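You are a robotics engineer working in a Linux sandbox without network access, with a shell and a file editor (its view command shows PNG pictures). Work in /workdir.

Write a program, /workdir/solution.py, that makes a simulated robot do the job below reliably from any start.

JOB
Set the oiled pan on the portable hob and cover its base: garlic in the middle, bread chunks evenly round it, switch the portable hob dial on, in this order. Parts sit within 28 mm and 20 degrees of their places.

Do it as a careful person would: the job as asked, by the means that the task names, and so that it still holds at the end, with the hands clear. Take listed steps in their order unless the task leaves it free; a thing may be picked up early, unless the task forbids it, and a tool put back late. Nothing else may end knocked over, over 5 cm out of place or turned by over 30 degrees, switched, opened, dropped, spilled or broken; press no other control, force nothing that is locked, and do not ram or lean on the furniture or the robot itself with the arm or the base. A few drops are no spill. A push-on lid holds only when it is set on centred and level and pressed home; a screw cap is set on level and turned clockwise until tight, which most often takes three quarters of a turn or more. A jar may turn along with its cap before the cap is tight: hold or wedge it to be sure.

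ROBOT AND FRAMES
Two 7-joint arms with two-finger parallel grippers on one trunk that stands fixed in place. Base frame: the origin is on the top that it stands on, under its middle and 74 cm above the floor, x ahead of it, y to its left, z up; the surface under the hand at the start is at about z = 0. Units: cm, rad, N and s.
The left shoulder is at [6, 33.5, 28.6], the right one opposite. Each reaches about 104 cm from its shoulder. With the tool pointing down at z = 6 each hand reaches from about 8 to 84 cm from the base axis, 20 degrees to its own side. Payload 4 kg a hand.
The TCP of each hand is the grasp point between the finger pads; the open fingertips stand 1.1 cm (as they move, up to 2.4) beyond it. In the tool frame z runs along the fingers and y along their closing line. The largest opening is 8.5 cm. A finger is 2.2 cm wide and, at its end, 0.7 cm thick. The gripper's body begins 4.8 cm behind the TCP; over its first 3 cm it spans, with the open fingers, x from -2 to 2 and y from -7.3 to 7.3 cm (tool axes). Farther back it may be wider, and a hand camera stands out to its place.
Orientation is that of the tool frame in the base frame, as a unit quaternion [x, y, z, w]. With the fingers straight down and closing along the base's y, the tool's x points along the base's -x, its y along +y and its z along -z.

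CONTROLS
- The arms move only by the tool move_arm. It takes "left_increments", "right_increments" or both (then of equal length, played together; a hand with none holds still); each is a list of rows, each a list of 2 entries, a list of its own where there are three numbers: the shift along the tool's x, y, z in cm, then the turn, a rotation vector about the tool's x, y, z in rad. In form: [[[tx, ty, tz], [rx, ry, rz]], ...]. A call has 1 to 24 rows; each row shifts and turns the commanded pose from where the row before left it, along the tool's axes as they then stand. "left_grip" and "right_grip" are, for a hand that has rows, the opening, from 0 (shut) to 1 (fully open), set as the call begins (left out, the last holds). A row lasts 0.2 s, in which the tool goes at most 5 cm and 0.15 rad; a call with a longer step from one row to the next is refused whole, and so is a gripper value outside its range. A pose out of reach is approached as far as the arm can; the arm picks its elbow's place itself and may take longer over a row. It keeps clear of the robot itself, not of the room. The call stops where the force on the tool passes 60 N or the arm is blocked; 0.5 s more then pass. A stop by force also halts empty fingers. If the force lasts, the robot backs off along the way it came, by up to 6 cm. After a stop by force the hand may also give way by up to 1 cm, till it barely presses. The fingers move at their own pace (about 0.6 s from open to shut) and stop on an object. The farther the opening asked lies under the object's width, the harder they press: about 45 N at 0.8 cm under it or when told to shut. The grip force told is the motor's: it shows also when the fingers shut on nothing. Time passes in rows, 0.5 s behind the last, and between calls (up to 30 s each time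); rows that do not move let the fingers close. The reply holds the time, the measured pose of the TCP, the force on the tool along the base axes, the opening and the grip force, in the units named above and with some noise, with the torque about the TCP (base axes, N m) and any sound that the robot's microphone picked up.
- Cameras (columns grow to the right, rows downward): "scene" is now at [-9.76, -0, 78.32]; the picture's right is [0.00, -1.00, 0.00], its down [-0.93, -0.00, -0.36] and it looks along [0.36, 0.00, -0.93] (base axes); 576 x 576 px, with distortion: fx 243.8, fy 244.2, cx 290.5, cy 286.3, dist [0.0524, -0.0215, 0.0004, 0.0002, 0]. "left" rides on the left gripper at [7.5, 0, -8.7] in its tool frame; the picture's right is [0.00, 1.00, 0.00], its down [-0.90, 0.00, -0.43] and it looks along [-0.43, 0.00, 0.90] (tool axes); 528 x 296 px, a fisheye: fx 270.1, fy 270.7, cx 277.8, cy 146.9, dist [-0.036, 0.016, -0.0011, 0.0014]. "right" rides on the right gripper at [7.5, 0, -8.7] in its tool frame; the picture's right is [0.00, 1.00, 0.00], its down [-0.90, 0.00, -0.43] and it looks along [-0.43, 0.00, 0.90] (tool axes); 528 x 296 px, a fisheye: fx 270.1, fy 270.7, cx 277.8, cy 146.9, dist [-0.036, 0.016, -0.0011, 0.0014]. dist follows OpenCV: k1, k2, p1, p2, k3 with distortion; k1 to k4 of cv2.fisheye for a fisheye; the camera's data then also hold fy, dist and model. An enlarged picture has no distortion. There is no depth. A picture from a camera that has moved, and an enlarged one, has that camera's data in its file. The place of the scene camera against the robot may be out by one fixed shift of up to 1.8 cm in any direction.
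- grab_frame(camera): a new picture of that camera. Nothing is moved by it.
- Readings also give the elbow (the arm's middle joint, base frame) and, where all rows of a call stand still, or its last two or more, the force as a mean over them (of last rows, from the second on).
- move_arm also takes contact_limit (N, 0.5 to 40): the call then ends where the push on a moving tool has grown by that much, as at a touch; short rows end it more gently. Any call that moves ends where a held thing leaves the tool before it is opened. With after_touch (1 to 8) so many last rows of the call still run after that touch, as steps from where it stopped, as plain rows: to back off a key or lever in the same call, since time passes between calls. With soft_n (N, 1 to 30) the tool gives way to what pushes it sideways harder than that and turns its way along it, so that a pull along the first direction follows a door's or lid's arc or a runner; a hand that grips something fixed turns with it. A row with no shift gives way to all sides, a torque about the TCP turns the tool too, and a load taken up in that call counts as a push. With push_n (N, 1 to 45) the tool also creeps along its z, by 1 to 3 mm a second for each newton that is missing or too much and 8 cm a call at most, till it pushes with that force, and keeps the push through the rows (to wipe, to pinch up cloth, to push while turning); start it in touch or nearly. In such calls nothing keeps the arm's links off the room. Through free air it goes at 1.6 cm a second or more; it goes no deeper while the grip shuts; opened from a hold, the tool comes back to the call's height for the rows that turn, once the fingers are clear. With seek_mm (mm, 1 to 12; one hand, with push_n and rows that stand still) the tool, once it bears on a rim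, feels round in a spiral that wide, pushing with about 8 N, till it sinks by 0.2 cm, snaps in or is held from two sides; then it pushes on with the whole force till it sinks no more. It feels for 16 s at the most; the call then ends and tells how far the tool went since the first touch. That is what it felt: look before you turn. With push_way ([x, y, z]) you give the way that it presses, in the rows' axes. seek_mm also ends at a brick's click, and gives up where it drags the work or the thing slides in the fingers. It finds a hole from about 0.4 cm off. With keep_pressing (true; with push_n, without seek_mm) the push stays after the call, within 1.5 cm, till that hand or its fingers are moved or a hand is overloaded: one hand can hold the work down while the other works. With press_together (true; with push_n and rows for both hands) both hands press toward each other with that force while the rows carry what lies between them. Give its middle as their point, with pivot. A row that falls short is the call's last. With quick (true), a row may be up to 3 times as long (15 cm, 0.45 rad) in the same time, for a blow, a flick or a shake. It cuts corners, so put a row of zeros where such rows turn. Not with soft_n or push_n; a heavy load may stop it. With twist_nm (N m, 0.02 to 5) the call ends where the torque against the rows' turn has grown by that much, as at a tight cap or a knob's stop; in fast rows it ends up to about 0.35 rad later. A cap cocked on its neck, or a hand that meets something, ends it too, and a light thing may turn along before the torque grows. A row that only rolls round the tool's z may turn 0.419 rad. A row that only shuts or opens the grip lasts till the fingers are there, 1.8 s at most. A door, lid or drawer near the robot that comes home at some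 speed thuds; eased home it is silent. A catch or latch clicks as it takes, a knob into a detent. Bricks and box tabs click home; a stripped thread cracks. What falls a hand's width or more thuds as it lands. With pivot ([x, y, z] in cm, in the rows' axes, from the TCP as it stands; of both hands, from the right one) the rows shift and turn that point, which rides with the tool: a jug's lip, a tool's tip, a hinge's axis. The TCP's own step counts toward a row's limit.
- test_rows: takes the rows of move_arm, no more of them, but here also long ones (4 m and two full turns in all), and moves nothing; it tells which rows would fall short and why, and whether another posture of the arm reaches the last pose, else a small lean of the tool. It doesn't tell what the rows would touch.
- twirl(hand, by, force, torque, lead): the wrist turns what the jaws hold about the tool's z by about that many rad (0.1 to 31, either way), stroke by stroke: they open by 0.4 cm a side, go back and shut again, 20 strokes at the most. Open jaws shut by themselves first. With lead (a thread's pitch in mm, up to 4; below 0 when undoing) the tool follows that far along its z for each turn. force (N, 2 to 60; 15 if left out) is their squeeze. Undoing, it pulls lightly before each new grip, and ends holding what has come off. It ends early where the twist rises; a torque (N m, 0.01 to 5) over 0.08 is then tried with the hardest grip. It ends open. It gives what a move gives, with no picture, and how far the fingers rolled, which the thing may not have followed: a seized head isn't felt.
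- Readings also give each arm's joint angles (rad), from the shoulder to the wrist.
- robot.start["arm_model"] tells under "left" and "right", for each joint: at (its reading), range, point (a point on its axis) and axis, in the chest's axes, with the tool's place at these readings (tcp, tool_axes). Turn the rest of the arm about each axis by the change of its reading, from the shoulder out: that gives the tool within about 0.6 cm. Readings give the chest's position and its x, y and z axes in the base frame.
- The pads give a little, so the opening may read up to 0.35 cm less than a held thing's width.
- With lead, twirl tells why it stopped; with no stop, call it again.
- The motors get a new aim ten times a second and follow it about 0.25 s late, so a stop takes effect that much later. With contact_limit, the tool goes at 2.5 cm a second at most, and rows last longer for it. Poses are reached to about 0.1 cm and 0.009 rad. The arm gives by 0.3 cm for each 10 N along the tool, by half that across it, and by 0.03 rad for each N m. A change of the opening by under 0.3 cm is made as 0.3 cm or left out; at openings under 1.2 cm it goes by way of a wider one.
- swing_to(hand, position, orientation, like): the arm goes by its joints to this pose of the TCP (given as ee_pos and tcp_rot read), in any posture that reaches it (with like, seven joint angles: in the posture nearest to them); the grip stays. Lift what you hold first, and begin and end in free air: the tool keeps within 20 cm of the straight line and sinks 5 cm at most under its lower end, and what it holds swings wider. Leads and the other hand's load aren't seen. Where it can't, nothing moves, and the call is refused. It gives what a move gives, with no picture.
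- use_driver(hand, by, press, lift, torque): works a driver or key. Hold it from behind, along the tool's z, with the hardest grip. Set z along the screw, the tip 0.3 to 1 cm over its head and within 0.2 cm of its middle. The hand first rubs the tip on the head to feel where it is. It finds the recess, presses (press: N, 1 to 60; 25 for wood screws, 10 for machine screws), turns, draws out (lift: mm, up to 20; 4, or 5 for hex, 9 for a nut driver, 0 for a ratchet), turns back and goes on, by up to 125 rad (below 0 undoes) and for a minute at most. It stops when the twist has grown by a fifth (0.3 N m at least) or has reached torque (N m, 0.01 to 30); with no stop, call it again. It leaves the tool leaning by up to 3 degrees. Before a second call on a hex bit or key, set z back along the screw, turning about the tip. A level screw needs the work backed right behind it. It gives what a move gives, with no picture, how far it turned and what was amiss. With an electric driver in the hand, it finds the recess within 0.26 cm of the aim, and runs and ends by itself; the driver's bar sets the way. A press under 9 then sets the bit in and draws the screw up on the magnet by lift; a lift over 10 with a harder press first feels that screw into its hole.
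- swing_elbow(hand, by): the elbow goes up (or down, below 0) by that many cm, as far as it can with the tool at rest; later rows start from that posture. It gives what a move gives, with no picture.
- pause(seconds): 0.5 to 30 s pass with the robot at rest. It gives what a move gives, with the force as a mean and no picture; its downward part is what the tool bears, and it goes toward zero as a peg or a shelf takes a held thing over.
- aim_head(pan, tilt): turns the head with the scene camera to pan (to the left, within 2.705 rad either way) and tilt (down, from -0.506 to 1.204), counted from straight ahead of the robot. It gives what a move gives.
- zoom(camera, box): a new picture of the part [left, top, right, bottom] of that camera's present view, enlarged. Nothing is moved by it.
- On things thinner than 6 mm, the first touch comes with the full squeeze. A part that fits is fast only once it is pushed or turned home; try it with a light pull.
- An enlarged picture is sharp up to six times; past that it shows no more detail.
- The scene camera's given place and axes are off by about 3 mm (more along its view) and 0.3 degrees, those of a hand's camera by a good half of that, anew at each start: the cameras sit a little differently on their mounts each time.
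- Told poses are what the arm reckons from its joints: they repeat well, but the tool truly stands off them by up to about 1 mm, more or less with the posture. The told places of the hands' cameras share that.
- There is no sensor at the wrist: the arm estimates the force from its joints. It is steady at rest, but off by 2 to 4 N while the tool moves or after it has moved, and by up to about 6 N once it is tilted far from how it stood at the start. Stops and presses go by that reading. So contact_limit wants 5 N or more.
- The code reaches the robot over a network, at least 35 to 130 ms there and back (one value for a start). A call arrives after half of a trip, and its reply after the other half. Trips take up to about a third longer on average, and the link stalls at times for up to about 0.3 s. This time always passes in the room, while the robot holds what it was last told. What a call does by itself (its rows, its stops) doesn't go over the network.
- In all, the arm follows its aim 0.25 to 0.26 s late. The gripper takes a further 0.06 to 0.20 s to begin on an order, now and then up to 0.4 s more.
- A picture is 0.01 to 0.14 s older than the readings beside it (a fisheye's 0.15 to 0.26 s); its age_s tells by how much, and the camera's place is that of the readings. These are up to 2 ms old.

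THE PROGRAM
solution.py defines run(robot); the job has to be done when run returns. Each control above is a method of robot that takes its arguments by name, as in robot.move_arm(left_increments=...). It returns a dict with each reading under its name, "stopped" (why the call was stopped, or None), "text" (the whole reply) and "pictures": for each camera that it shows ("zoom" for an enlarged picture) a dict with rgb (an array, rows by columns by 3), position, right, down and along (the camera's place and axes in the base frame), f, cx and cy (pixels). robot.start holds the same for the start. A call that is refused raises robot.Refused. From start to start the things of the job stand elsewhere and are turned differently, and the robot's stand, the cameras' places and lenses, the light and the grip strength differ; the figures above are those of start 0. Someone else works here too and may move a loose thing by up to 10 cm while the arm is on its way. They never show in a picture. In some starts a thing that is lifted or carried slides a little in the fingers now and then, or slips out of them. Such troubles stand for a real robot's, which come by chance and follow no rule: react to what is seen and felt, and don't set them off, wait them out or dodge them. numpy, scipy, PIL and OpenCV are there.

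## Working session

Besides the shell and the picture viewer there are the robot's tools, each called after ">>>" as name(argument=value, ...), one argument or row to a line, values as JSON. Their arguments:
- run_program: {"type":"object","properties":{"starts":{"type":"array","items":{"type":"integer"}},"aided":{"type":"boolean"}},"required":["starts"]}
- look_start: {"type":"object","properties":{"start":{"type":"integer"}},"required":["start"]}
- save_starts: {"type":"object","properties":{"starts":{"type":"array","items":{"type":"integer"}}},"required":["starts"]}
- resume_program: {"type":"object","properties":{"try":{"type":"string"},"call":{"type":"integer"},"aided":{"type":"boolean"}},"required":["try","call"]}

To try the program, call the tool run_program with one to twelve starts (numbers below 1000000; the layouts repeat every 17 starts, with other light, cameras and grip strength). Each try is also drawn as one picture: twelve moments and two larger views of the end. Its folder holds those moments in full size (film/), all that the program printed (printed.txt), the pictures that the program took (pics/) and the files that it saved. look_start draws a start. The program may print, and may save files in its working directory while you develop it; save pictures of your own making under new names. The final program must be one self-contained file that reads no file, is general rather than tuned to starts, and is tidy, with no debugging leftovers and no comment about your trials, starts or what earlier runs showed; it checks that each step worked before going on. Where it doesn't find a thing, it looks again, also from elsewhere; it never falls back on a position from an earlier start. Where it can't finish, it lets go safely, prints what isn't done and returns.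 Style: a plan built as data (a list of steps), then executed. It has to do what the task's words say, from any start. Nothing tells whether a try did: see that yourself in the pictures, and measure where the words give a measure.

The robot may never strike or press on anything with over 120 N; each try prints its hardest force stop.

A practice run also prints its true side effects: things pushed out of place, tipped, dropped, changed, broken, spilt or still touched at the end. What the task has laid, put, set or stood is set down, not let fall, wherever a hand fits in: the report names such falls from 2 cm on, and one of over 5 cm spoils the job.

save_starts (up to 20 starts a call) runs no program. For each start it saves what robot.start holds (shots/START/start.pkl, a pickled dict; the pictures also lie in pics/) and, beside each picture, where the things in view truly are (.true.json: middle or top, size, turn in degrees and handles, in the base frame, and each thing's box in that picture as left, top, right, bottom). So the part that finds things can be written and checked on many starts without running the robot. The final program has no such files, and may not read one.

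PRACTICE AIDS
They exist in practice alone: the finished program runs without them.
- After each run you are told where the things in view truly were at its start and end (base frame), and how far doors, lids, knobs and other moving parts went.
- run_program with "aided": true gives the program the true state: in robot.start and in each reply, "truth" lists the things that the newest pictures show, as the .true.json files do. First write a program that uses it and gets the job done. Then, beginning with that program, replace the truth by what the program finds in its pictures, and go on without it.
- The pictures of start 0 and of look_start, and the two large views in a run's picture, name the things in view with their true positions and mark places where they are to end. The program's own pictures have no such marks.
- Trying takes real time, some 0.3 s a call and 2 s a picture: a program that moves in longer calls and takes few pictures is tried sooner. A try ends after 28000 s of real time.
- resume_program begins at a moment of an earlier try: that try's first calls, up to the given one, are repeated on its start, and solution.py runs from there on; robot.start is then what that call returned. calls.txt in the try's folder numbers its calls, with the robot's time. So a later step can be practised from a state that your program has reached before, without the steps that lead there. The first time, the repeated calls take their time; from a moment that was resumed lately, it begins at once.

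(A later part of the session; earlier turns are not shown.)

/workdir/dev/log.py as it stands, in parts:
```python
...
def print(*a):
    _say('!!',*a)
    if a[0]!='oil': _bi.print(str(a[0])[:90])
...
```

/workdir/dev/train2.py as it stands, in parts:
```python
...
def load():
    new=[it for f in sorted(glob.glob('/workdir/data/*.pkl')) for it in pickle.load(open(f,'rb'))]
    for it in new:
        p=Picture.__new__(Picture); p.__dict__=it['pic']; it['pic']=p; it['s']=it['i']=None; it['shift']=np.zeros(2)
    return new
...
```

```bash
cd /workdir; cp /tmp/netB.pkl dev/netB.pkl; python - <<'E'
import pickle
M,net,items=pickle.load(open('dev/state3.pkl','rb'))
nb=pickle.load(open('dev/netB.pkl','rb'))
print(net.shape, nb.shape)
pickle.dump((M,nb,items),open('dev/state4.pkl','wb'))
E
cp dev/p3_shapes.py /tmp/p3_old.py; python dev/gen.py dev/state4.pkl; diff /tmp/p3_old.py dev/p3_shapes.py | head -70; cat dev/head.py dev/p0_sizes.py dev/p3_shapes.py dev/p1_geom.py dev/p2_arm.py
```

```text
from copy import copy
from dataclasses import dataclass, replace
from itertools import product

import cv2
import numpy as np
from numpy.linalg import inv
from scipy.spatial import ConvexHull
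from scipy.spatial.transform import Rotation


# ------------------------------------------------------------------ the things' sizes (cm), and the leaflet's picture

HOB_TOP, RING_RADIUS = 5.2, 9.2
HOB_CORNERS = (-17.95, -13.45, -HOB_TOP), (12.95, 13.45, 0)
DIAL, DIAL_RADIUS = np.array([-15, -6.5, 2.1]), 1.6
DIAL_OFF, DIAL_ON = np.radians(45), np.radians(-45)
PAN_FLOOR, OIL_RADIUS, RIM_RADIUS, RIM_HEIGHT, WALL_LEAN = 0.5, 8.7, 10.65, 4.5, 0.33
HANDLE, HANDLE_RADIUS = np.array([[12.5, 0, 3.9], [23.6, 0, 5.4]]), 1.1
BOARD_TOP, BOARD_HALF = 1.6, 12
LEAFLET_HALF, LEAFLET_LENGTH, LEAFLET_LEAN = 21, 30, 0.47

HANDLE_HEADING, GARLIC_HEADING = np.radians(120), np.radians(-90)
BREAD_PLACES = [(5.55, turn) for turn in (0, 90, 180, 270)] + [(6.3, turn) for turn in (45, 135, 225, 315)]

# A bread chunk in its own frame: the corners of its hull, and the rims of its crust and of its cut underside.
CHUNK_HULL = np.array([
    [-2.34, 0.62, -1.5], [2.11, -1.42, -1.49], [1.29, -1.9, -1.48], [-1.82, -1, -1.44], [1.28, 1.39, -1.38],
    [2.33, -1, -1.24], [2.23, -1.46, -1.21], [-0.06, 1.74, -1.18], [-2.29, -0.7, -0.87], [-1.47, -1.74, -0.86],
    [0.93, 1.77, -0.53], [-2.19, 0.48, -0.5], [-0.06, -1.9, 0.04], [1.79, 0.98, 0.15], [-1.76, -1.25, 0.33],
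    [2.35, -0.9, 0.71], [0.79, -1.53, 0.77], [1.56, 0.58, 0.92], [-0.88, 1.72, 1.02], [1.83, -0.74, 1.15],
    [-1.14, -1.08, 1.17], [-0.51, -1.31, 1.19], [-0.37, 1.61, 1.22], [-0.89, 1.69, 1.5]])
CHUNK_CRUST = np.array([
    [-1.07, 1.62, 1.14], [-0.15, 1.62, 0.89], [1.58, 0.99, 0.54], [1.77, 0.09, 0.8], [2.15, -0.78, 0.59],
    [1.16, -1.11, 0.89], [0.17, -1.28, 1.16], [-0.08, -1.04, 1.21], [-0.87, -0.81, 1.33]])
CHUNK_CUT = np.array([
    [-2.23, 0.68, -1.5], [-0.57, -0.99, -1.5], [0.18, -1.3, -1.5], [0.31, -0.6, -1.5], [0.02, 0.43, -1.5],
    [-0.57, 1.15, -1.5]])

# The garlic clove as oval sections (x, y, z, half width, half height) from root to tip, and its flat underside.
CLOVE_SECTIONS = np.array([
    [-1.65, 0.27, 0.02, 0.36, 0.23], [-1.46, 0.21, -0.14, 0.66, 0.62], [-0.86, 0.07, -0.16, 0.99, 1.01],
    [-0.01, 0.01, -0.13, 1.13, 1], [0.63, 0.05, -0.14, 0.98, 0.93], [1.3, 0.19, -0.12, 0.53, 0.47],
    [1.7, 0.31, -0.12, 0.09, 0.05]])
CLOVE_FLAT = -0.85

# How bread looks. Each row is a unit that weighs the eight traits of a pixel, adds a bias and, where the sum is
# positive, votes for crumb, crust and cut face.
BREAD_NET = np.array([
    [6.2, 10.83, 0.37, -7.35, 1.17, -1.46, -0.99, -1.09, -4.99, -0.09, 1.65, -2.02],
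    [6.41, 4.97, -1.12, -5.92, -1.91, -2.49, 4.5, 0.28, -0.71, 0.71, -1.44, 0.79],
    [-20.05, -1.41, -2.81, -3.17, -2.46, -2.16, -2.2, -0.83, 1.78, -1.96, 0.08, -2.63],
    [7.97, -1.53, -0.04, 18.67, -2.53, 0.76, -6.08, -2.7, -2.11, -1.7, -1.52, -0.68],
    [0.79, -6.13, 1.24, 7.29, -4.95, 3.13, 1.29, -0.24, 4.54, 0.76, -1.28, -1.06],
    [-2.11, 0.92, -0.1, -2.94, 7.8, 2.46, -10.12, 0.64, 0.87, 0.16, -2.01, 0.99],
    [-6.67, 14.26, 3.67, 0.28, 5.99, 0.26, -8.25, 0.93, -4.18, -1.98, 2.06, -1.54],
    [-5.5, 9.36, 0.2, -16.64, -1.26, -1.59, 3.52, 0.27, 1.17, -0.05, -2.36, -1.07],
    [0.16, 8.26, 2.67, -8.01, 5.78, 0.87, -1.94, -0.8, -0.87, -0.21, 1.83, 0.94],
    [-16.23, -17, -0.26, 7.52, -2.85, 1.09, -0.45, -2.88, 3.72, -1.22, 1.75, -3.46],
    [-0.27, 4.98, -1.74, -4.35, -3.95, -0.03, 6.19, -16.34, -0.44, -1.9, -2.32, -0.64],
    [10, -3.9, 0.94, -3.63, -2.94, 0.79, -6.71, 1.95, 1.69, 0.05, -0.93, 1.29],
    [-2.21, -7.63, -3.76, 5.31, 9.32, 1.45, 0.72, 2.38, -1.57, 1.47, 2, -0.29],
    [-1.05, 6.98, 0.96, -3.27, 9.32, 0.86, 8.73, -9.4, -2.08, -2.65, 1.22, 0.57],
    [5.8, 1.3, -0.84, 13.89, -9.5, 0.98, -1.25, 2.03, -0.14, -1.23, -0.7, -2.34],
    [-5.14, 11.88, 3.37, -9.59, 16.31, 0.99, 0.27, 1.7, 0.19, 2.05, 1.64, 1.34]])


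# ------------------------------------------------------------------ poses and pictures

UP = np.array([0.0, 0.0, 1.0])


class Trouble(Exception):
    """A move or a look did not give what it should."""


def pose(place=(0, 0, 0), rotation=np.eye(3)):
    """One pose, or one for each of many places, as 4 x 4 matrices."""
    result = np.tile(np.eye(4), (*np.shape(place)[:-1], 1, 1))
    result[..., :3, :3], result[..., :3, 3] = rotation, place
    return result


def spin(axis, angle):
    """The poses that turn about the x (0), y (1) or z (2) axis."""
    a, b = (axis + 1) % 3, (axis + 2) % 3
    result = np.tile(np.eye(4), (*np.shape(angle), 1, 1))
    result[..., a, a] = result[..., b, b] = np.cos(angle)
    result[..., b, a], result[..., a, b] = np.sin(angle), -np.sin(angle)
    return result


def upright(place, yaw):
    return pose(place) @ spin(2, yaw)


def downward(place, yaw, pitch=0.0):
    """A tool pose with the fingers down, the camera on the side of yaw, and the fingers pitched towards it."""
    return upright(place, yaw) @ spin(0, np.pi) @ spin(1, pitch)


def raised(frame, height):
    return pose(np.multiply.outer(height, UP)) @ frame


def backed(tool, distance):
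    return tool @ pose(np.multiply.outer(distance, -UP))


def carry(frames, points):
    """Points given in one or many frames, in the axes that those frames stand in."""
    return points @ np.swapaxes(frames[..., :3, :3], -1, -2) + frames[..., None, :3, 3]


def heading(angle):
    return np.stack([np.cos(angle), np.sin(angle), 0 * angle], -1)


def yaw_of(frame):
    return np.arctan2(frame[1, 0], frame[0, 0])


def tilt_of(frames):
    return np.arccos(np.clip(frames[..., 2, 2], -1, 1))


def wrapped(angle):
    return (angle + np.pi) % (2 * np.pi) - np.pi


def lattice(xs, ys):
    """A grid of points on the plane z = 0."""
    return np.dstack([*np.meshgrid(xs, ys), np.zeros((len(ys), len(xs)))])


def turns(count):
    return np.arange(count) * 2 * np.pi / count


def length(vectors):
    return np.linalg.norm(vectors, axis=-1)


def apart(a, b):
    """Distance and angle between two poses."""
    cosine = (np.trace(a[:3, :3].T @ b[:3, :3]) - 1) / 2
    return length(a[:3, 3] - b[:3, 3]), np.arccos(np.clip(cosine, -1, 1))


def between(a, b, share):
    turn = Rotation.from_matrix(a[:3, :3].T @ b[:3, :3]).as_rotvec()
    return pose(a[:3, 3] + share * (b[:3, 3] - a[:3, 3]), a[:3, :3] @ Rotation.from_rotvec(share * turn).as_matrix())


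class Picture:
    """A hand camera's picture, with the geometry that links its pixels to the base frame."""

    def __init__(self, data):
        self.rgb = data.get("rgb")
        self.eye = np.array(data["position"], float)
        self.axes = np.array([data["right"], data["down"], data["along"]], float)
        self.focal = np.array([data["f"], data.get("fy", data["f"])])
        self.middle = np.array([data["cx"], data["cy"]])
        self.bend = data["dist"] if data.get("model") == "fisheye" else None

    def pixels(self, points):
        local = (points - self.eye) @ self.axes.T
        if self.bend is None:
            return self.middle + self.focal * local[..., :2] / local[..., 2:]
        radius = length(local[..., :2]) + 1e-9
        angle = np.arctan2(radius, local[..., 2])
        bent = angle * np.polyval([*self.bend[::-1], 1], angle ** 2)
        return self.middle + self.focal * local[..., :2] * (bent / radius)[..., None]

    def ground(self, pixels, level):
        """Where pixels of an enlarged picture lie on a level plane."""
        rays = (pixels - self.middle) / self.focal @ self.axes[:2] + self.axes[2]
        return self.eye + rays * (level - self.eye[2]) / np.minimum(rays[..., 2:], -1e-3)

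    def shows(self, points, border=0.0):
        at = self.pixels(points)
        ahead = (points - self.eye) @ self.axes[2] > 0.6 * length(points - self.eye)
        return ahead & (at >= border).all(-1) & (at <= np.array(self.rgb.shape[1::-1]) - 1 - border).all(-1)

    def around(self, point, radius, pixel):
        """The part of an enlarged picture round a point, reduced to pixels of that size where it is finer."""
        scale = self.focal[0] / length(point - self.eye)
        low, high = (np.clip(self.pixels(point) + side * radius * scale, 0, self.rgb.shape[1::-1]).astype(int) for side in (-1, 1))
        size = np.rint((high - low) * min(1, 1 / (pixel * scale))).astype(int)
        part, factor = copy(self), size / (high - low)
        part.rgb = cv2.resize(self.rgb[low[1]:high[1], low[0]:high[0]], size.tolist(), interpolation=cv2.INTER_AREA)
        part.focal, part.middle = self.focal * factor, (self.middle - low + 0.5) * factor - 0.5
        return part

    def sample(self, image, points):
        """The image, which has this picture's size, where a grid of points falls in it."""
        at = self.pixels(points).astype(np.float32)
        return cv2.remap(image, at[..., 0], at[..., 1], cv2.INTER_LINEAR)


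# ------------------------------------------------------------------ solids, as functions that tell how far off points are

def beyond(excess):
    return length(np.maximum(excess, 0)) + np.minimum(excess.max(-1), 0)


def block(frame, low, high):
    back, middle, half = inv(frame), np.add(low, high) / 2, np.subtract(high, low) / 2
    return lambda points: beyond(np.abs(carry(back, points) - middle) - half)


def column(foot, radius, top):
    return lambda points: beyond(np.stack([length(points[..., :2] - foot[:2]) - radius, points[..., 2] - top], -1))


def off_segment(points, a, b):
    along = np.subtract(b, a)
    share = np.clip((points - a) @ along / (along @ along), 0, 1)
    return length(points - a - share[..., None] * along)


def clearance(solids, balls):
    """The least gap between the solids and balls (x, y, z, radius), over the balls' last axis."""
    return np.min([(solid(balls[..., :3]) - balls[..., 3]).min(-1) for solid in solids], axis=0)


def carry_balls(frames, balls):
    centres = carry(frames, balls[..., :3])
    return np.concatenate([centres, np.broadcast_to(balls[..., 3:], centres[..., :1].shape)], -1)


# ------------------------------------------------------------------ the arms

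FULL_OPENING, FAINT_SQUEEZE = 8.5, 0.25
PAD_HALF_WIDTH, PAD_THICKNESS, PAD_LENGTH = 1.1, 0.75, 3.75
JOINT_RESERVES = np.array([0.3, 0.3, 0.05, 0.9, 0.1, 0.2])
OPEN_SPACE = np.array([48, 0, 0])
STILL = [[0, 0, 0], [0, 0, 0]]

# The hand as balls (x, y, z, radius): a finger, counted from its pad's face and tip, and the rest in the tool frame.
PAD = np.array([(x, y, -up, 0) for x in (-PAD_HALF_WIDTH, 0, PAD_HALF_WIDTH) for y in (0, PAD_THICKNESS)
                for up in np.linspace(0, 0.75 * PAD_LENGTH, 4)])
FINGER = np.vstack([PAD, [(0, 2.0, -6.0, 1.5)], [(side * (0.73 + 0.62 * share), 1.4 + 1.95 * share, -0.65 - 4.2 * share, 0)
                                                 for side in (-1, 0, 1) for share in np.linspace(0, 1, 7)]])
PALM = np.array([(x, side * y, z, radius) for side in (-1, 1)
                 for x, y, z, radius in [(0, 5.3, -5.5, 1.6), (0, 5.7, -7.6, 1.6), (0, 2.0, -6.8, 2.1), (5.0, 2.5, -16, 3.3)]]
                + [(0, 0, -6.8, 2.1), (-4.3, 0, -10.5, 2.7), (8.2, 0, -10, 2.7), (0, 0, -12, 4.2), (0, 0, -16, 4.2),
                   (0, 0, -21, 4.8), (0, 0, -26, 4.8), (0, 0, -31, 5.5)])


def fingertip(opening):
    """How far the fingertips stand beyond the TCP; they swing on links."""
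    return np.sqrt(5.75 ** 2 - (opening / 2 - 0.57) ** 2) - 3.3


def hand_balls(opening, gap=0.0):
    """The hand in the tool frame for one or many openings, each finger moved out by a further gap."""
    opening = np.asarray(opening, float)
    finger = FINGER + np.stack([0 * opening, opening / 2 + gap, fingertip(opening), 0 * opening], -1)[..., None, :]
    return np.concatenate([finger, finger * [1, -1, 1, 1], np.broadcast_to(PALM, (*opening.shape, *PALM.shape))], -2)


def eased(count):
    """Shares of a way, for rows that start and end gently."""
    pace = np.minimum(1, np.minimum(np.arange(count) + 1, count - np.arange(count)) / 2.5)
    return np.cumsum(pace) / pace.sum()


def line(start, goal, step=2.5, turn_step=0.12):
    far, turn = apart(start, goal)
    return [between(start, goal, share) for share in eased(int(max(far / step, turn / turn_step)) + 2)]


class Arm:
    """One arm: its reach with the elbow upright, its moves, its fingers and its camera."""

    def __init__(self, robot, side):
        self.robot, self.side, self.reply = robot, side, robot.start
        model = robot.start["arm_model"][side]
        shoulder, elbow, wrist = (np.array(model["point"][i]) for i in (1, 3, 5))
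        self.foot = np.add(robot.start["chest position"], model["point"][0])
        self.shoulder = np.array([*self.foot[:2], robot.start["chest position"][2] + shoulder[2]])
        self.upper, self.fore, self.hand = length(elbow - shoulder), length(wrist - elbow), length(model["tcp"] - wrist)
        self.sense = np.sign(model["axis"][0][2])
        self.limits = np.array(model["range"])[[0, 1, 3, 4, 5, 6], 1]
        self.lens = Picture(robot.start["pictures"][side])
        self.mount = inv(self.pose) @ pose(self.lens.eye, self.lens.axes.T)
        self.lens_shift = np.zeros(3)

    def reading(self, name):
        return np.array(self.reply[f"{self.side}_{name}"], float)

    @property
    def pose(self):
        return pose(self.reading("ee_pos"), Rotation.from_quat(self.reading("tcp_rot")).as_matrix())

    @property
    def opening(self):
        return float(self.reading("width"))

    def squeeze(self):
        """The grip force. One reading is noisy, so a faint one is taken twice more."""
        readings = [self.reading("grasp_force")]
        while 0.1 < max(readings) < 3 and len(readings) < 3:
            self.order([STILL])
            readings.append(self.reading("grasp_force"))
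        return float(np.mean(readings))

    def solid(self):
        joints = [self.pose[:3, 3], backed(self.pose, self.hand)[:3, 3], self.reading("elbow"), self.shoulder]
        return lambda points: np.min([off_segment(points, a, b) - radius
                                      for a, b, radius in zip(joints, joints[1:], (10, 6, 6))], axis=0)

    def angles(self, tools):
        """The six angles that give tool poses with the elbow upright."""
        x, y, z = np.moveaxis(backed(tools, self.hand)[..., :3, 3] - self.shoulder, -1, 0)
        bend = np.arccos(np.clip((x * x + y * y + z * z - self.upper ** 2 - self.fore ** 2) / (2 * self.upper * self.fore), -1, 1))
        lean = np.arctan2(np.hypot(x, y), z) - np.arctan2(self.fore * np.sin(bend), self.upper + self.fore * np.cos(bend))
        swing = np.arctan2(y, x)
        rest = spin(1, -lean - bend) @ spin(2, -swing) @ tools
        return np.stack([swing, lean, bend, np.arctan2(rest[..., 1, 2], rest[..., 0, 2]), tilt_of(rest),
                         np.arctan2(-rest[..., 2, 1], rest[..., 2, 0])], -1)

    def tool_at(self, angles):
        swing, lean, bend, twist, nod, roll = np.moveaxis(angles, -1, 0)
        wrist = pose(self.shoulder) @ spin(2, swing) @ spin(1, lean) @ pose(self.upper * UP) @ spin(1, bend) @ pose(self.fore * UP)
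        return wrist @ spin(2, twist) @ spin(1, nod) @ spin(2, roll + np.pi) @ pose(self.hand * UP)

    def reaches(self, paths, reserve=1.0):
        """Whether the arm can pass through each path, a row of poses that lie close together, with its wrist before the trunk."""
        angles = self.angles(np.asarray(paths))
        return ((np.abs(angles) < self.limits - reserve * JOINT_RESERVES).all((-1, -2))
                & (np.sign(self.foot[1]) * angles[..., 0] > 0.2 * reserve - np.pi / 2).all(-1)
                & (angles[..., [2, 4]] > 0.3 * reserve).all((-1, -2)) & (np.abs(np.diff(angles, axis=-2)) < 2).all((-1, -2)))

    def arc(self, start, goal, bulge=0.0, step=3.5):
        """Poses from start to goal with all joints turning evenly, so that none runs into its stop; it may bulge into open space."""
        first, last = self.angles(start), self.angles(goal)
        inward = (OPEN_SPACE - (start + goal)[:3, 3] / 2) * [1, 1, 0]

        def at(shares):
            return pose(np.outer(bulge * np.sin(np.pi * shares), inward / length(inward))) @ self.tool_at(first + np.outer(shares, last - first))

        rough = at(np.linspace(0, 1, 11))
        far, turn = 10 * np.max([apart(a, b) for a, b in zip(rough, rough[1:])], axis=0)
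        return [*at(eased(int(max(far / step, turn / 0.135)) + 3)[:-1]), goal]

    def route(self, goal, solids, balls):
        """A path to a pose that strays no more than it must to keep the balls clear; only near its ends may it be tight."""
        start = self.pose
        ends = np.array([start, goal])
        gaps = clearance(solids, carry_balls(ends, balls))
        heights = 0, 3, 7, 12, 20, 28
        for margin, (up, down, bulge) in product((2.5, 1.2), sorted(product(heights, heights, (0, 4, 9, 15)), key=sum)):
            first, last = raised(start, up), raised(goal, down)
            path = np.array((line(start, first) if up else []) + self.arc(first, last, bulge) + (line(last, goal) if down else []))
            aways = length(path[:, None, :3, 3] - ends[:, :3, 3])
            if (self.reaches(path, 0.4) and
                    (clearance(solids, carry_balls(path, balls)) >= np.minimum(margin, (gaps - 0.3 + 0.2 * aways).min(1))).all()):
                return list(path)
        raise Trouble(f"the {self.side} arm has no free way")

    def order(self, rows, **options):
        self.reply = self.robot.move_arm(**{f"{self.side}_increments": rows}, **options)

    def follow(self, path, slack=0.6, **options):
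        """Move through the poses and come to rest on the last. A stop counts as arriving if it is within the slack."""
        steps = [inv(a) @ b for a, b in zip([self.pose] + path, path)]
        rows = [[step[:3, 3].tolist(), Rotation.from_matrix(step[:3, :3]).as_rotvec().tolist()] for step in steps] + [STILL]
        for first in range(0, len(rows), 24):
            self.order(rows[first:first + 24], **options)
            if self.reply["stopped"]:
                break
        far, turn = apart(self.pose, path[-1])
        if max(far, 7 * turn) > slack:
            raise Trouble(f"the {self.side} arm ended {far:.1f} cm and {turn:.2f} rad short ({self.reply['stopped']})")

    def slide(self, goal, step=2.5, **options):
        self.follow(line(self.pose, goal, step), **options)

    def swing(self, goal):
        """Go to a pose in free air by the joints, ending with the elbow upright."""
        swing, lean, bend, twist, nod, roll = self.angles(goal)
        like = [self.sense * swing, lean, 0, bend, -self.sense * twist, nod, -self.sense * roll]
        self.reply = self.robot.swing_to(hand=self.side, position=goal[:3, 3].tolist(), like=[float(q) for q in like],
                                         orientation=Rotation.from_matrix(goal[:3, :3]).as_quat().tolist())

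    def lift_elbow(self):
        """Bring the elbow upright again where it has drifted aside."""
        if abs(self.reading("joint angles")[2]) > 0.5:
            self.reply = self.robot.swing_elbow(hand=self.side, by=30)

    def grip(self, opening):
        """Set the fingers and wait until they have come to rest."""
        order = {f"{self.side}_grip": float(np.clip(opening / FULL_OPENING, 0, 1))}
        self.order([STILL] * 3, **order)
        for _ in range(5):
            before = self.opening
            if abs(before - opening) < 0.1:
                break
            self.order([STILL] * 2, **order if abs(before - opening) > 0.4 else {})
            if abs(self.opening - before) < 0.05 and not self.reply["stopped"]:
                break

    def close_gently(self, width, force):
        """Close on a soft thing of about this width until it presses back with the force; tells whether it does.

        The fingers make no short moves, so each short step begins by opening them."""
        opening = width - 0.15
        while opening > 0.6 * width:
            if self.opening < opening + 0.4:
                self.grip(opening + 0.55)
            self.grip(opening)
            felt = self.squeeze()
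            if felt > force:
                return True
            opening -= 0.08 if felt > FAINT_SQUEEZE else 0.15
        return False

    def taken(self, data):
        picture = Picture(data)
        picture.eye += self.pose[:3, :3] @ self.lens_shift
        return picture

    def look(self):
        return self.taken(self.robot.grab_frame(camera=self.side)["pictures"][self.side])

    def zoom(self, box):
        return self.taken(self.robot.zoom(camera=self.side, box=[int(round(edge)) for edge in box])["pictures"]["zoom"])

    def pixel_of(self, point):
        """Where a point given in the tool frame shows in this hand's camera."""
        return self.lens.pixels((inv(self.mount) @ [*point, 1])[:3] @ self.lens.axes + self.lens.eye)

    def look_wide(self):
        """The part of the view that lies above the open fingers."""
        picture = self.look()
        picture.rgb = picture.rgb[:int(self.pixel_of([PAD_HALF_WIDTH, 0, fingertip(FULL_OPENING)])[1]) - 8]
        return picture

    def look_sharp(self):
        """The middle of the wide view, enlarged."""
        middle, bottom = self.pixel_of([PAD_HALF_WIDTH, 0, fingertip(FULL_OPENING)])
        return self.zoom([middle - 0.47 * self.lens.focal[0], 0, middle + 0.47 * self.lens.focal[0], bottom - 8])

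    def look_closely(self, point, radius):
        """An enlarged picture of what lies within a radius of a point."""
        local = (inv(self.pose) @ [*point, 1])[:3]
        half, size = self.lens.focal[0] * radius / length(local - self.mount[:3, 3]), np.array(self.lens.rgb.shape[1::-1])
        middle = np.clip(self.pixel_of(local), half, size - half)
        return self.zoom([*np.maximum(middle - half, 0), *np.minimum(middle + half, size)])

    def aimed_at(self, point, distance, yaw=0.0, pitch=0.25):
        """The tool pose whose camera has the point at a distance, in the part of its view above the fingers."""
        tool = downward((0, 0, 0), yaw, pitch)
        camera = tool @ self.mount @ spin(0, 0.2) @ pose(distance * UP)
        return pose(point - camera[:3, 3]) @ toolTraceback (most recent call last):
  File "<stdin>", line 2, in <module>
AttributeError: Can't get attribute 'Picture' on <module '__main__' from '<stdin>'>
Traceback (most recent call last):
  File "/workdir/dev/gen.py", line 4, in <module>
    M,net,_=pickle.load(open(sys.argv[1],'rb')); T=pickle.load(open('dev/clove.pkl','rb'))
                        ~~~~^^^^^^^^^^^^^^^^^^
FileNotFoundError: [Errno 2] No such file or directory: 'dev/state4.pkl'
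```

```bash
cd /workdir; cat dev/p4_fit.py dev/p5_scene.py dev/p6_parts.py
```

```text
# ------------------------------------------------------------------ fitting shapes to pictures

def blurred(image, width):
    return cv2.GaussianBlur(image, (0, 0), width)


def tones(rgb, white=0.0):
    """Redness, yellowness and brightness on a log scale, counted from those of the table."""
    red, green, blue = np.moveaxis(np.log(rgb.astype(np.float32) + 8), -1, 0)
    return np.stack([red - green, green - blue, green], -1) - np.float32(white)


def slopes(image):
    return cv2.Sobel(image, -1, 1, 0) / 8, cv2.Sobel(image, -1, 0, 1) / 8


def traits(rgb, white):
    """For each pixel its tones, near and wide, and how rough the picture is in its smoothest direction."""
    tone = tones(rgb, white)
    across, down = slopes(np.sqrt(rgb[..., 1].astype(np.float32)))
    rough = []
    for width in (1.0, 2.5):
        a, b, c = (blurred(product, width) for product in (across * across, down * down, across * down))
        rough.append(np.log((a + b) / 2 - np.hypot((a - b) / 2, c) + 1e-3) / 8 + 0.5)
    return np.dstack([blurred(tone, 0.6), blurred(tone, 2.5), *rough])


def bread_shares(rgb, white):
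    """For each pixel the chances that it shows background, crumb, crust or the cut underside of a chunk."""
    hidden = np.maximum(traits(rgb, white) @ BREAD_NET[:, :8].T + BREAD_NET[:, 8], 0)
    odds = np.exp(np.clip(hidden @ BREAD_NET[:, 9:], -30, 30))
    odds = np.dstack([np.ones_like(odds[..., 0]), odds])
    return odds / odds.sum(-1, keepdims=True)


def outline(pixels):
    """The convex outlines of many sets of pixels."""
    ways = heading(np.arange(32) * np.pi / 16)[:, :2]
    return np.take_along_axis(pixels, np.argmax(ways @ np.swapaxes(pixels, 1, 2), axis=2)[..., None], axis=1)


def along_edges(image, polygons):
    """The image's mean on each edge of many polygons, and the edges."""
    edges = np.roll(polygons, -1, 1) - polygons
    at = (polygons[:, :, None] + edges[:, :, None] * [[1 / 6], [1 / 2], [5 / 6]]).astype(np.float32)
    values = cv2.remap(image, at.reshape(len(at), -1, 2), None, cv2.INTER_LINEAR, borderMode=cv2.BORDER_REPLICATE)
    return values.reshape(*at.shape[:3], *image.shape[2:]).mean(2), edges


def row_sums(image):
    """Running sums along the rows, by which an image is summed over a polygon from its edges alone."""
    image = image.astype(np.float32)
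    image[[0, -1]] = image[:, [0, -1]] = 0
    return np.cumsum(image, axis=1) - image / 2


def enclosed(sums, polygons):
    """An image's sum within each polygon, and the polygon's area; both are negative for one seen from behind."""
    values, edges = along_edges(sums, polygons)
    return (values * edges[..., 1]).sum(1), ((polygons[..., 0] + edges[..., 0] / 2) * edges[..., 1]).sum(1)


def peaks(image, spacing, least, count):
    """The pixels (column, row) of an image's highest summits."""
    tops = (image > least) & (image == cv2.dilate(image, np.ones((2 * int(spacing) + 1,) * 2)))
    return np.argwhere(tops)[np.argsort(-image[tops])[:count], ::-1]


def jittered(frames, steps):
    """Each frame shifted and turned about its own origin by each of its steps."""
    turns = Rotation.from_rotvec(steps[..., 3:].reshape(-1, 3)).as_matrix().reshape(*steps.shape[:2], 3, 3)
    result = np.repeat(frames[:, None], steps.shape[1], axis=1)
    result[..., :3, :3] = turns @ result[..., :3, :3]
    result[..., :3, 3] += steps[..., :3]
    return result


def polished(score, frames, spread, rounds=14):
    """The frames moved uphill on a score by a narrowing random search, with their scores."""
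    random = np.random.default_rng(0)
    for narrow in 0.82 ** np.arange(rounds):
        steps = random.normal(size=(len(frames), 48, 6)) * narrow * np.array(spread)
        ranks = np.argsort(-score(jittered(frames, steps).reshape(-1, 4, 4)).reshape(len(frames), -1))
        frames = jittered(frames, np.take_along_axis(steps, ranks[:, :6, None], 1).mean(1, keepdims=True))[:, 0]
    return frames, score(frames)


def edge_field(rgb):
    """For each pixel the doubled direction of the edge through it; faint and stark edges count nearly alike."""
    across, down = slopes(blurred(np.sqrt(rgb.astype(np.float32)), 0.8))
    energy = (across ** 2 + down ** 2).sum(-1)
    field = np.dstack([(down ** 2 - across ** 2).sum(-1), -2 * (across * down).sum(-1)])
    return blurred(field / (0.4 * energy + 0.8 * blurred(energy, 3) + 0.01)[..., None], 1.5) * 1.4


def unlike_garlic(rgb, white):
    """How much each pixel is too colourful, too dark or too rough to be garlic."""
    red, yellow, bright, *_, rough, _ = np.moveaxis(traits(rgb, white), -1, 0)
    return np.clip(np.max([abs(red) / 0.1 - 1.5, abs(yellow) / 0.15 - 2, -2 * bright - 3.4, 6 * rough], axis=0), 0, 1)


def edge_support(field, polygons):
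    """The share of each polygon's rim that runs along edges."""
    values, edges = along_edges(field, polygons)
    x, y, size = edges[..., 0], edges[..., 1], length(edges) + 1e-9
    return ((values[..., 0] * (x * x - y * y) + values[..., 1] * 2 * x * y) / size).sum(1) / size.sum(1)


# ------------------------------------------------------------------ finding the hob, the pan, the board and the leaflet

def match(pictures, feature, pattern, size, middle, reach, step, yaws=(0.0,)):
    """The level pose near a point at which a feature is most where a pattern is +1 and least where it is -1."""
    ticks, span = (step * np.arange(-count, count + 1) for count in (round(size / step), round(reach / step) + round(size / step)))
    grid = middle + lattice(span, span)
    seen = [picture.shows(grid) for picture in pictures]
    layers = [feature(picture.sample(picture.rgb, grid)) * mask for picture, mask in zip(pictures, seen)]
    field = (np.sum(layers, axis=0) / np.maximum(np.sum(seen, axis=0), 1)).astype(np.float32)
    best = None, -np.inf
    for yaw in yaws:
        signs = pattern(*np.moveaxis(carry(spin(2, -yaw), lattice(ticks, ticks)), -1, 0)[:2])
        kernel = (signs > 0) / (signs > 0).sum() - (signs < 0) / (signs < 0).sum()
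        _, score, _, (across, down) = cv2.minMaxLoc(cv2.matchTemplate(field, kernel.astype(np.float32), cv2.TM_CCORR))
        if score > best[1]:
            best = upright(grid[down + len(ticks) // 2, across + len(ticks) // 2], yaw), score
    return best


def rim_of(value, inner, edge, outer):
    return 1.0 * ((inner <= value) & (value < edge)) - ((edge <= value) & (value < outer))


def ramp(value, low, high):
    return np.clip((value - np.float32(low)) / (high - low), 0, 1)


def table_tone(pictures):
    """The tones of the bare table, which is the brightest large thing in view."""
    grid = lattice(np.arange(12, 48, 0.5), np.arange(-45, 45, 0.5))
    tone = np.vstack([tones(picture.sample(picture.rgb, grid))[picture.shows(grid)] for picture in pictures])
    return np.median(tone[tone[:, 2] > np.percentile(tone[:, 2], 70)], axis=0)


def find_hob(pictures):
    """The frame in the middle of the hob's white ring, turned so that the dial is where it belongs."""
    def thin_line(rgb):
        return ramp(cv2.morphologyEx(tones(rgb)[..., 2], cv2.MORPH_TOPHAT, np.ones((5, 5))), 0.1, 0.6)

    ring, clear = match(pictures, thin_line, lambda x, y: rim_of(abs(np.hypot(x, y) - RING_RADIUS), 0, 0.25, 0.8),
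                        10, np.array([35, 0, HOB_TOP]), 35, 0.2)
    hob, bright = match(pictures, lambda rgb: ramp(rgb[..., 1], 50, 110),
                        lambda x, y: rim_of(np.hypot(x - DIAL[0], y - DIAL[1]), 0, DIAL_RADIUS, 2.6),
                        19, ring[:3, 3] + DIAL[2] * UP, 0, 0.2, turns(240))
    return raised(hob, -DIAL[2]) if clear > 0.2 and bright > 0.3 else None


def find_dial(picture, near):
    """The frame on the dial's top, with x along its red pointer."""
    top, bright = match([picture], lambda rgb: ramp(rgb[..., 1], 45, 80),
                        lambda x, y: rim_of(np.hypot(x, y), 0.7 * DIAL_RADIUS, DIAL_RADIUS, 1.25 * DIAL_RADIUS),
                        2.2, near, 1.5, 0.03)
    dial, red = match([picture], lambda rgb: ramp(tones(rgb)[..., 0], 0.15, 0.5),
                      lambda x, y: rim_of(abs(y), 0, 0.12, 0.5) * (abs(x - 0.9) < 0.4), 1.5, top[:3, 3], 0, 0.03, turns(180))
    return dial if bright > 0.3 and red > 0.15 else None


def find_oil(pictures, white, near, reach):
    """The middle of the oil in a pan that stands near a point, and how well it is seen."""
    def olive(rgb):
        tone = tones(rgb, white)
        return ramp(tone[..., 1] - 1.5 * abs(tone[..., 0]), 0.1, 0.25)

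    return match(pictures, olive, lambda x, y: rim_of(np.hypot(x, y), OIL_RADIUS - 1.2, OIL_RADIUS, OIL_RADIUS + 1.2),
                 10, near + PAN_FLOOR * UP, reach, max(0.08, reach / 150))


def find_pan(pictures, white, near, reach):
    """The frame under the middle of the pan's base, with x along its handle."""
    oil, oily = find_oil(pictures, white, near, reach)
    pan, dark = match(pictures, lambda rgb: 1 - ramp(rgb[..., 1], 45, 80),
                      lambda x, y: rim_of(abs(y), 0, 1.0, 2.4) * (abs(x - 19) < 4),
                      24, oil[:3, 3] + (HANDLE[:, 2].mean() - PAN_FLOOR) * UP, 0, 0.25, turns(180))
    return raised(pan, near[2] - pan[2, 3]) if oily > 0.3 and dark > 0.25 else None


def find_board(pictures, white):
    """The frame on the middle of the board's top."""
    def search(near, reach, step, yaws):
        return match(pictures, lambda rgb: ramp(tones(rgb, white)[..., 0], 0.1, 0.3),
                     lambda x, y: rim_of(np.maximum(abs(x), abs(y)), BOARD_HALF - 2, BOARD_HALF, BOARD_HALF + 2),
                     20, near, reach, step, yaws)

    board, _ = search(np.array([35, -15, BOARD_TOP]), 40, 0.5, turns(72)[:18])
    board, brown = search(board[:3, 3], 1.2, 0.15, yaw_of(board) + np.linspace(-0.06, 0.06, 13))
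    return board if brown > 0.35 else None


def find_leaflet(pictures):
    """The frame at the middle of the leaflet's foot, z up its face: the sloping plane on which the pictures agree."""
    face = np.roll(lattice(np.arange(-70, 50, 0.25), np.arange(0.5, 9, 0.25)), 1, axis=-1)
    window = np.ones(int(8 * LEAFLET_HALF))
    best = None, 0.0
    for ahead in np.arange(38, 68, 0.4):
        for yaw in np.linspace(-0.12, 0.12, 9):
            frame = upright((ahead, -25, 0), yaw) @ spin(1, LEAFLET_LEAN) @ pose((0, 25, 0))
            points = carry(frame, face)
            layers = [tones(picture.sample(picture.rgb, points))[..., 2] for picture in pictures]
            layers = np.array([np.tanh(6 * (layer - blurred(layer, 2.5))) * picture.shows(points, 3)
                               for layer, picture in zip(layers, pictures)])
            agree = np.convolve((layers.sum(0) ** 2 - (layers ** 2).sum(0)).mean(0), window / len(window), "same")
            if agree.max() > best[1]:
                best = frame @ pose((0, face[0, agree.argmax(), 1], 0)), agree.max()
    return best[0] if best[1] > 0.2 else None


# ------------------------------------------------------------------ the two kinds of part

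FINEST_PIXEL = 0.05
PART_GIVE = 0.25


@dataclass
class Grips:
    """Tool poses in a part's frame, each with the part's width between the pads and with its drawback."""
    poses: np.ndarray
    widths: np.ndarray
    costs: np.ndarray


class Kind:
    """A kind of part: its hull, and the grips that hold it."""

    def __init__(self, corners):
        hull, random = ConvexHull(corners), np.random.default_rng(0)
        self.corners, self.planes = corners, hull.equations
        self.stand, self.radius = -corners[:, 2].min(), length(corners).max()
        shares = random.dirichlet([0.5] * 3, 700 // len(hull.simplices))
        self.skin = np.vstack([corners, *(shares @ corners[hull.simplices])])
        shallow = [(grip, width, cost + 1.5) for grip, width, cost in self.grips_on(np.maximum(corners, [-9, -9, -0.5]))
                   if grip[2, 2] < -0.7 and self.stand > 1]
        self.firm = Grips(*map(np.array, zip(*self.grips_on(corners), *shallow)))

    def grips_on(self, corners):
        """Grips whose pads meet opposite corners of a hull, across it rather than from tip to tip."""
        for yaw, roll in product(turns(24), np.radians(np.arange(-75, 91, 15))):
            axes = spin(2, yaw) @ spin(0, roll)
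            local = corners @ axes[:3, :3]
            weights = np.exp(np.outer([-1, 1], local[:, 1]) / 0.12)
            touches = weights @ local / weights.sum(1, keepdims=True)
            touches[:, 1] = local[:, 1].min(), local[:, 1].max()
            width, middle = np.ptp(local[:, 1]), touches.mean(0)
            skew = length(np.diff(touches[:, ::2], axis=0)[0]) / width
            if skew > self.most_skew or width > self.widest:
                continue
            for pitch, depth, aside in product(turns(24), (0.35, 0.6, 0.9, 1.3), (-0.45, 0, 0.45)):
                grip = axes @ pose(middle) @ spin(1, pitch) @ pose((aside, 0, depth - fingertip(width - 0.3)))
                yield grip, width, 4 * skew + 0.4 * length(middle) + 1.2 * max(0.9 - depth, 0) + 0.6 * abs(aside)

    def pinches(self, frame, count=24000):
        """Grips from above on a part as it lies, found by trial: where it is hemmed in, a corner may have to do."""
        random = np.random.default_rng(0)
        leans = Rotation.from_rotvec(random.normal(0, 0.35, (count, 3)) * [1, 1, 0]).as_matrix()
        tips = (inv(frame) @ pose(np.tile(frame[:3, 3], (count, 1)), leans) @ downward((0, 0, 0), random.uniform(-np.pi, np.pi, count))
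                @ pose(random.uniform((-1, 0, -0.5), (1, 0, 1.3), (count, 3))))
        middles, widths, costs = np.hstack([self.between_pads(batch) for batch in np.array_split(tips, count // 1000)])
        held = costs < 3.5
        grips = tips[held] @ pose(np.stack([0 * widths[held], middles[held], -fingertip(widths[held] - 0.3)], -1))
        return Grips(grips, widths[held], costs[held])

    def between_pads(self, tips):
        """For fingertips at many poses: the middle and width of what the pads would hold, and how slippery that is."""
        local = carry(inv(tips), self.skin)
        outside = np.maximum(abs(local[..., 0]) - PAD_HALF_WIDTH, local[..., 2])
        outer, under, inner = (np.array([np.where(outside < margin, side * local[..., 1], -9) for side in (-1, 1)])
                               for margin in (0.25, 0, -0.35))
        weights = np.exp(under / 0.12)
        touches = np.einsum("snp,npk->snk", weights / weights.sum(-1, keepdims=True), local[..., ::2])
        (left, right), taper = outer.max(-1), (outer.max(-1) - inner.max(-1)).max(0) / 0.6
        skew = length(touches[0] - touches[1]) / np.maximum(left + right, 1)
        off_centre = length(touches.mean(0) - inv(tips)[:, [0, 2], 3])
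        return np.array([(right - left) / 2, left + right, 4 * skew + 4 * taper + 0.5 * off_centre])

    def solid(self, frame):
        planes = self.planes @ inv(frame)

        def distance(points):
            result = length(points - frame[:3, 3]) - self.radius
            close = result < 1.5
            result[close] = np.maximum(result[close], (points[close] @ planes[:, :3].T + planes[:, 3]).max(-1))
            return result + PART_GIVE
        return distance


class Chunk(Kind):
    """Bread is known by its crumb and crust, pixel by pixel."""
    name, steepest, convincing, clearly_better = "bread chunk", np.pi / 2, 0.65, 1.06
    most_skew, widest, squeeze = 0.42, 4.3, 0.7

    def __init__(self):
        super().__init__(CHUNK_HULL)

    def evidence(self, rgb, white, visible):
        """Glare and deep shade within the bread look like specks of background; they count for nothing."""
        other, crumb, crust, cut = np.moveaxis(bread_shares(rgb, white), -1, 0)
        other = cv2.morphologyEx(other, cv2.MORPH_OPEN, cv2.getStructuringElement(cv2.MORPH_ELLIPSE, (21, 21)))
        gains = other + crumb + crust + cut, crumb + cut / 2 - other, crust - crumb - cut / 2, (cut - crumb) / 2
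        return [row_sums(gain * visible) for gain in gains]

    def agreement(self, evidence, project, pixel):
        """How much of the picture each pose explains, and how much it could explain at best."""
        rim = outline(project(self.corners))
        most, total = (enclosed(sums, rim)[0] for sums in evidence[:2])
        for sums, face in zip(evidence[2:], (CHUNK_CRUST, CHUNK_CUT)):
            gain, area = enclosed(sums, project(face))
            total += gain * (area > 0)
        return total * pixel ** 2 / 14, most * pixel ** 2 / 14

    def likely_pixels(self, rgb, white, pixel):
        return peaks(blurred(1 - bread_shares(rgb, white)[..., 0], 1.0 / pixel), 1.4 / pixel, 0.35, 14)


class Clove(Kind):
    """Garlic is as pale as the table, so it is known by its outline."""
    name, steepest, convincing, clearly_better = "garlic clove", 0.6, 0.55, 1.22
    most_skew, widest, squeeze = 0.7, 2.6, 2.5

    def __init__(self):
        super().__init__(np.array([[x, y + wide * np.cos(turn), max(z + high * np.sin(turn), CLOVE_FLAT)]
                                   for x, y, z, wide, high in CLOVE_SECTIONS for turn in turns(12)]))

    def evidence(self, rgb, white, visible):
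        return row_sums(visible), row_sums(unlike_garlic(rgb, white) * visible), edge_field(rgb) * visible[..., None]

    def agreement(self, evidence, project, pixel):
        """How much of the picture each pose explains, and how much it could explain at best."""
        rim = outline(project(self.corners))
        (seen, area), (unlike, _) = (enclosed(sums, rim) for sums in evidence[:2])
        return edge_support(evidence[2], rim) - unlike / area, seen / area

    def likely_pixels(self, rgb, white, pixel):
        field, half = edge_field(rgb), int(2 / pixel)
        best = np.zeros(rgb.shape[:2], np.float32)
        for yaw in turns(36):
            rim = outline(carry(spin(2, yaw), self.corners)[None, :, :2] * [1, -1] / pixel)[0]
            edges = np.roll(rim, -1, 0) - rim
            doubled = 2 * np.arctan2(edges[:, 1], edges[:, 0])
            kernel = np.zeros((2 * half + 1, 2 * half + 1, 2), np.float32)
            np.add.at(kernel, tuple(np.rint(rim + edges / 2 + half).astype(int).T[::-1]),
                      heading(doubled)[:, :2] * length(edges)[:, None] / length(edges).sum())
            best = np.maximum(best, sum(cv2.filter2D(field[..., i], -1, kernel[..., i]) for i in range(2)))
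        return peaks(best - blurred(unlike_garlic(rgb, white), 0.5 / pixel), 1.5 / pixel, 0.25, 3)


class Sight:
    """What one picture tells about the pose of a part near a point. Pixels on the covers tell nothing."""

    def __init__(self, kind, picture, white, near, covers=()):
        self.kind, self.picture = kind, picture.around(near, kind.radius + 2.5, FINEST_PIXEL)
        self.pixel = length(near - picture.eye) / self.picture.focal[0]
        visible = np.ones(self.picture.rgb.shape[:2], np.uint8)
        for cover in covers:
            shown = cover[(cover - picture.eye) @ picture.axes[2] > 3]
            if len(shown) > 2:
                cv2.fillConvexPoly(visible, cv2.convexHull(self.picture.pixels(shown).astype(np.int32)), 0)
        self.evidence = kind.evidence(self.picture.rgb, white, visible.astype(np.float32))

    def agreement(self, frames):
        return self.kind.agreement(self.evidence, lambda points: self.picture.pixels(carry(frames, points)), self.pixel)


def explained(sights, frames):
    return np.mean([sight.agreement(frames)[0] for sight in sights], axis=0)


def quality(sights, frame):
    """The share of what is in view of a part that looks as it should at this pose."""
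    total, most = np.sum([sight.agreement(frame[None]) for sight in sights], axis=0)[:, 0]
    return total / max(most, 0.4 * len(sights))


def fit_part(kind, sights, near, levels):
    """The pose of a part near a point: standing on one of the levels, unless another pose is clearly better."""
    random, count = np.random.default_rng(0), 3000
    angles = random.uniform(-1, 1, (2, count, 3)) * np.array([[[np.pi, 0, 0]], [[np.pi, kind.steepest, np.pi]]])
    frames = np.tile(np.eye(4), (2, count, 1, 1))
    frames[..., :3, :3] = Rotation.from_euler("ZYX", angles.reshape(-1, 3)).as_matrix().reshape(2, count, 3, 3)
    frames[..., :3, 3] = near + random.normal(0, 0.35, (2, count, 3))
    frames[0, :, 2, 3] = kind.stand + random.choice(levels, count)
    best = []
    for seeds, keep, spread in zip(frames, (6, 16), ([0.2, 0.2, 0.05, 0, 0, 0.15], [0.22] * 6)):
        seeds = np.concatenate([seeds[np.argsort(-explained(sights, seeds))[:keep]], *[[frame] for frame, _ in best]])
        tried, scores = polished(lambda batch: explained(sights, batch), seeds, spread)
        best.append((tried[scores.argmax()], scores.max()))
    (standing, standing_score), (free, free_score) = best
    return free if free_score > standing_score * kind.clearly_better and free[2, 2] < np.cos(0.12) else standing


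def refit_part(sights, frame, spread):
    """A known pose, corrected by no more than the pictures call for."""
    def score(frames):
        shift, turn = length(frames[:, :3, 3] - frame[:3, 3]), 3 - np.einsum("nij,ij->n", frames[:, :3, :3], frame[:3, :3])
        return explained(sights, frames) - 0.03 * shift - 0.08 * np.sqrt(np.abs(turn))

    tried, scores = polished(score, np.array([frame] * 6), spread)
    return tried[scores.argmax()]
```

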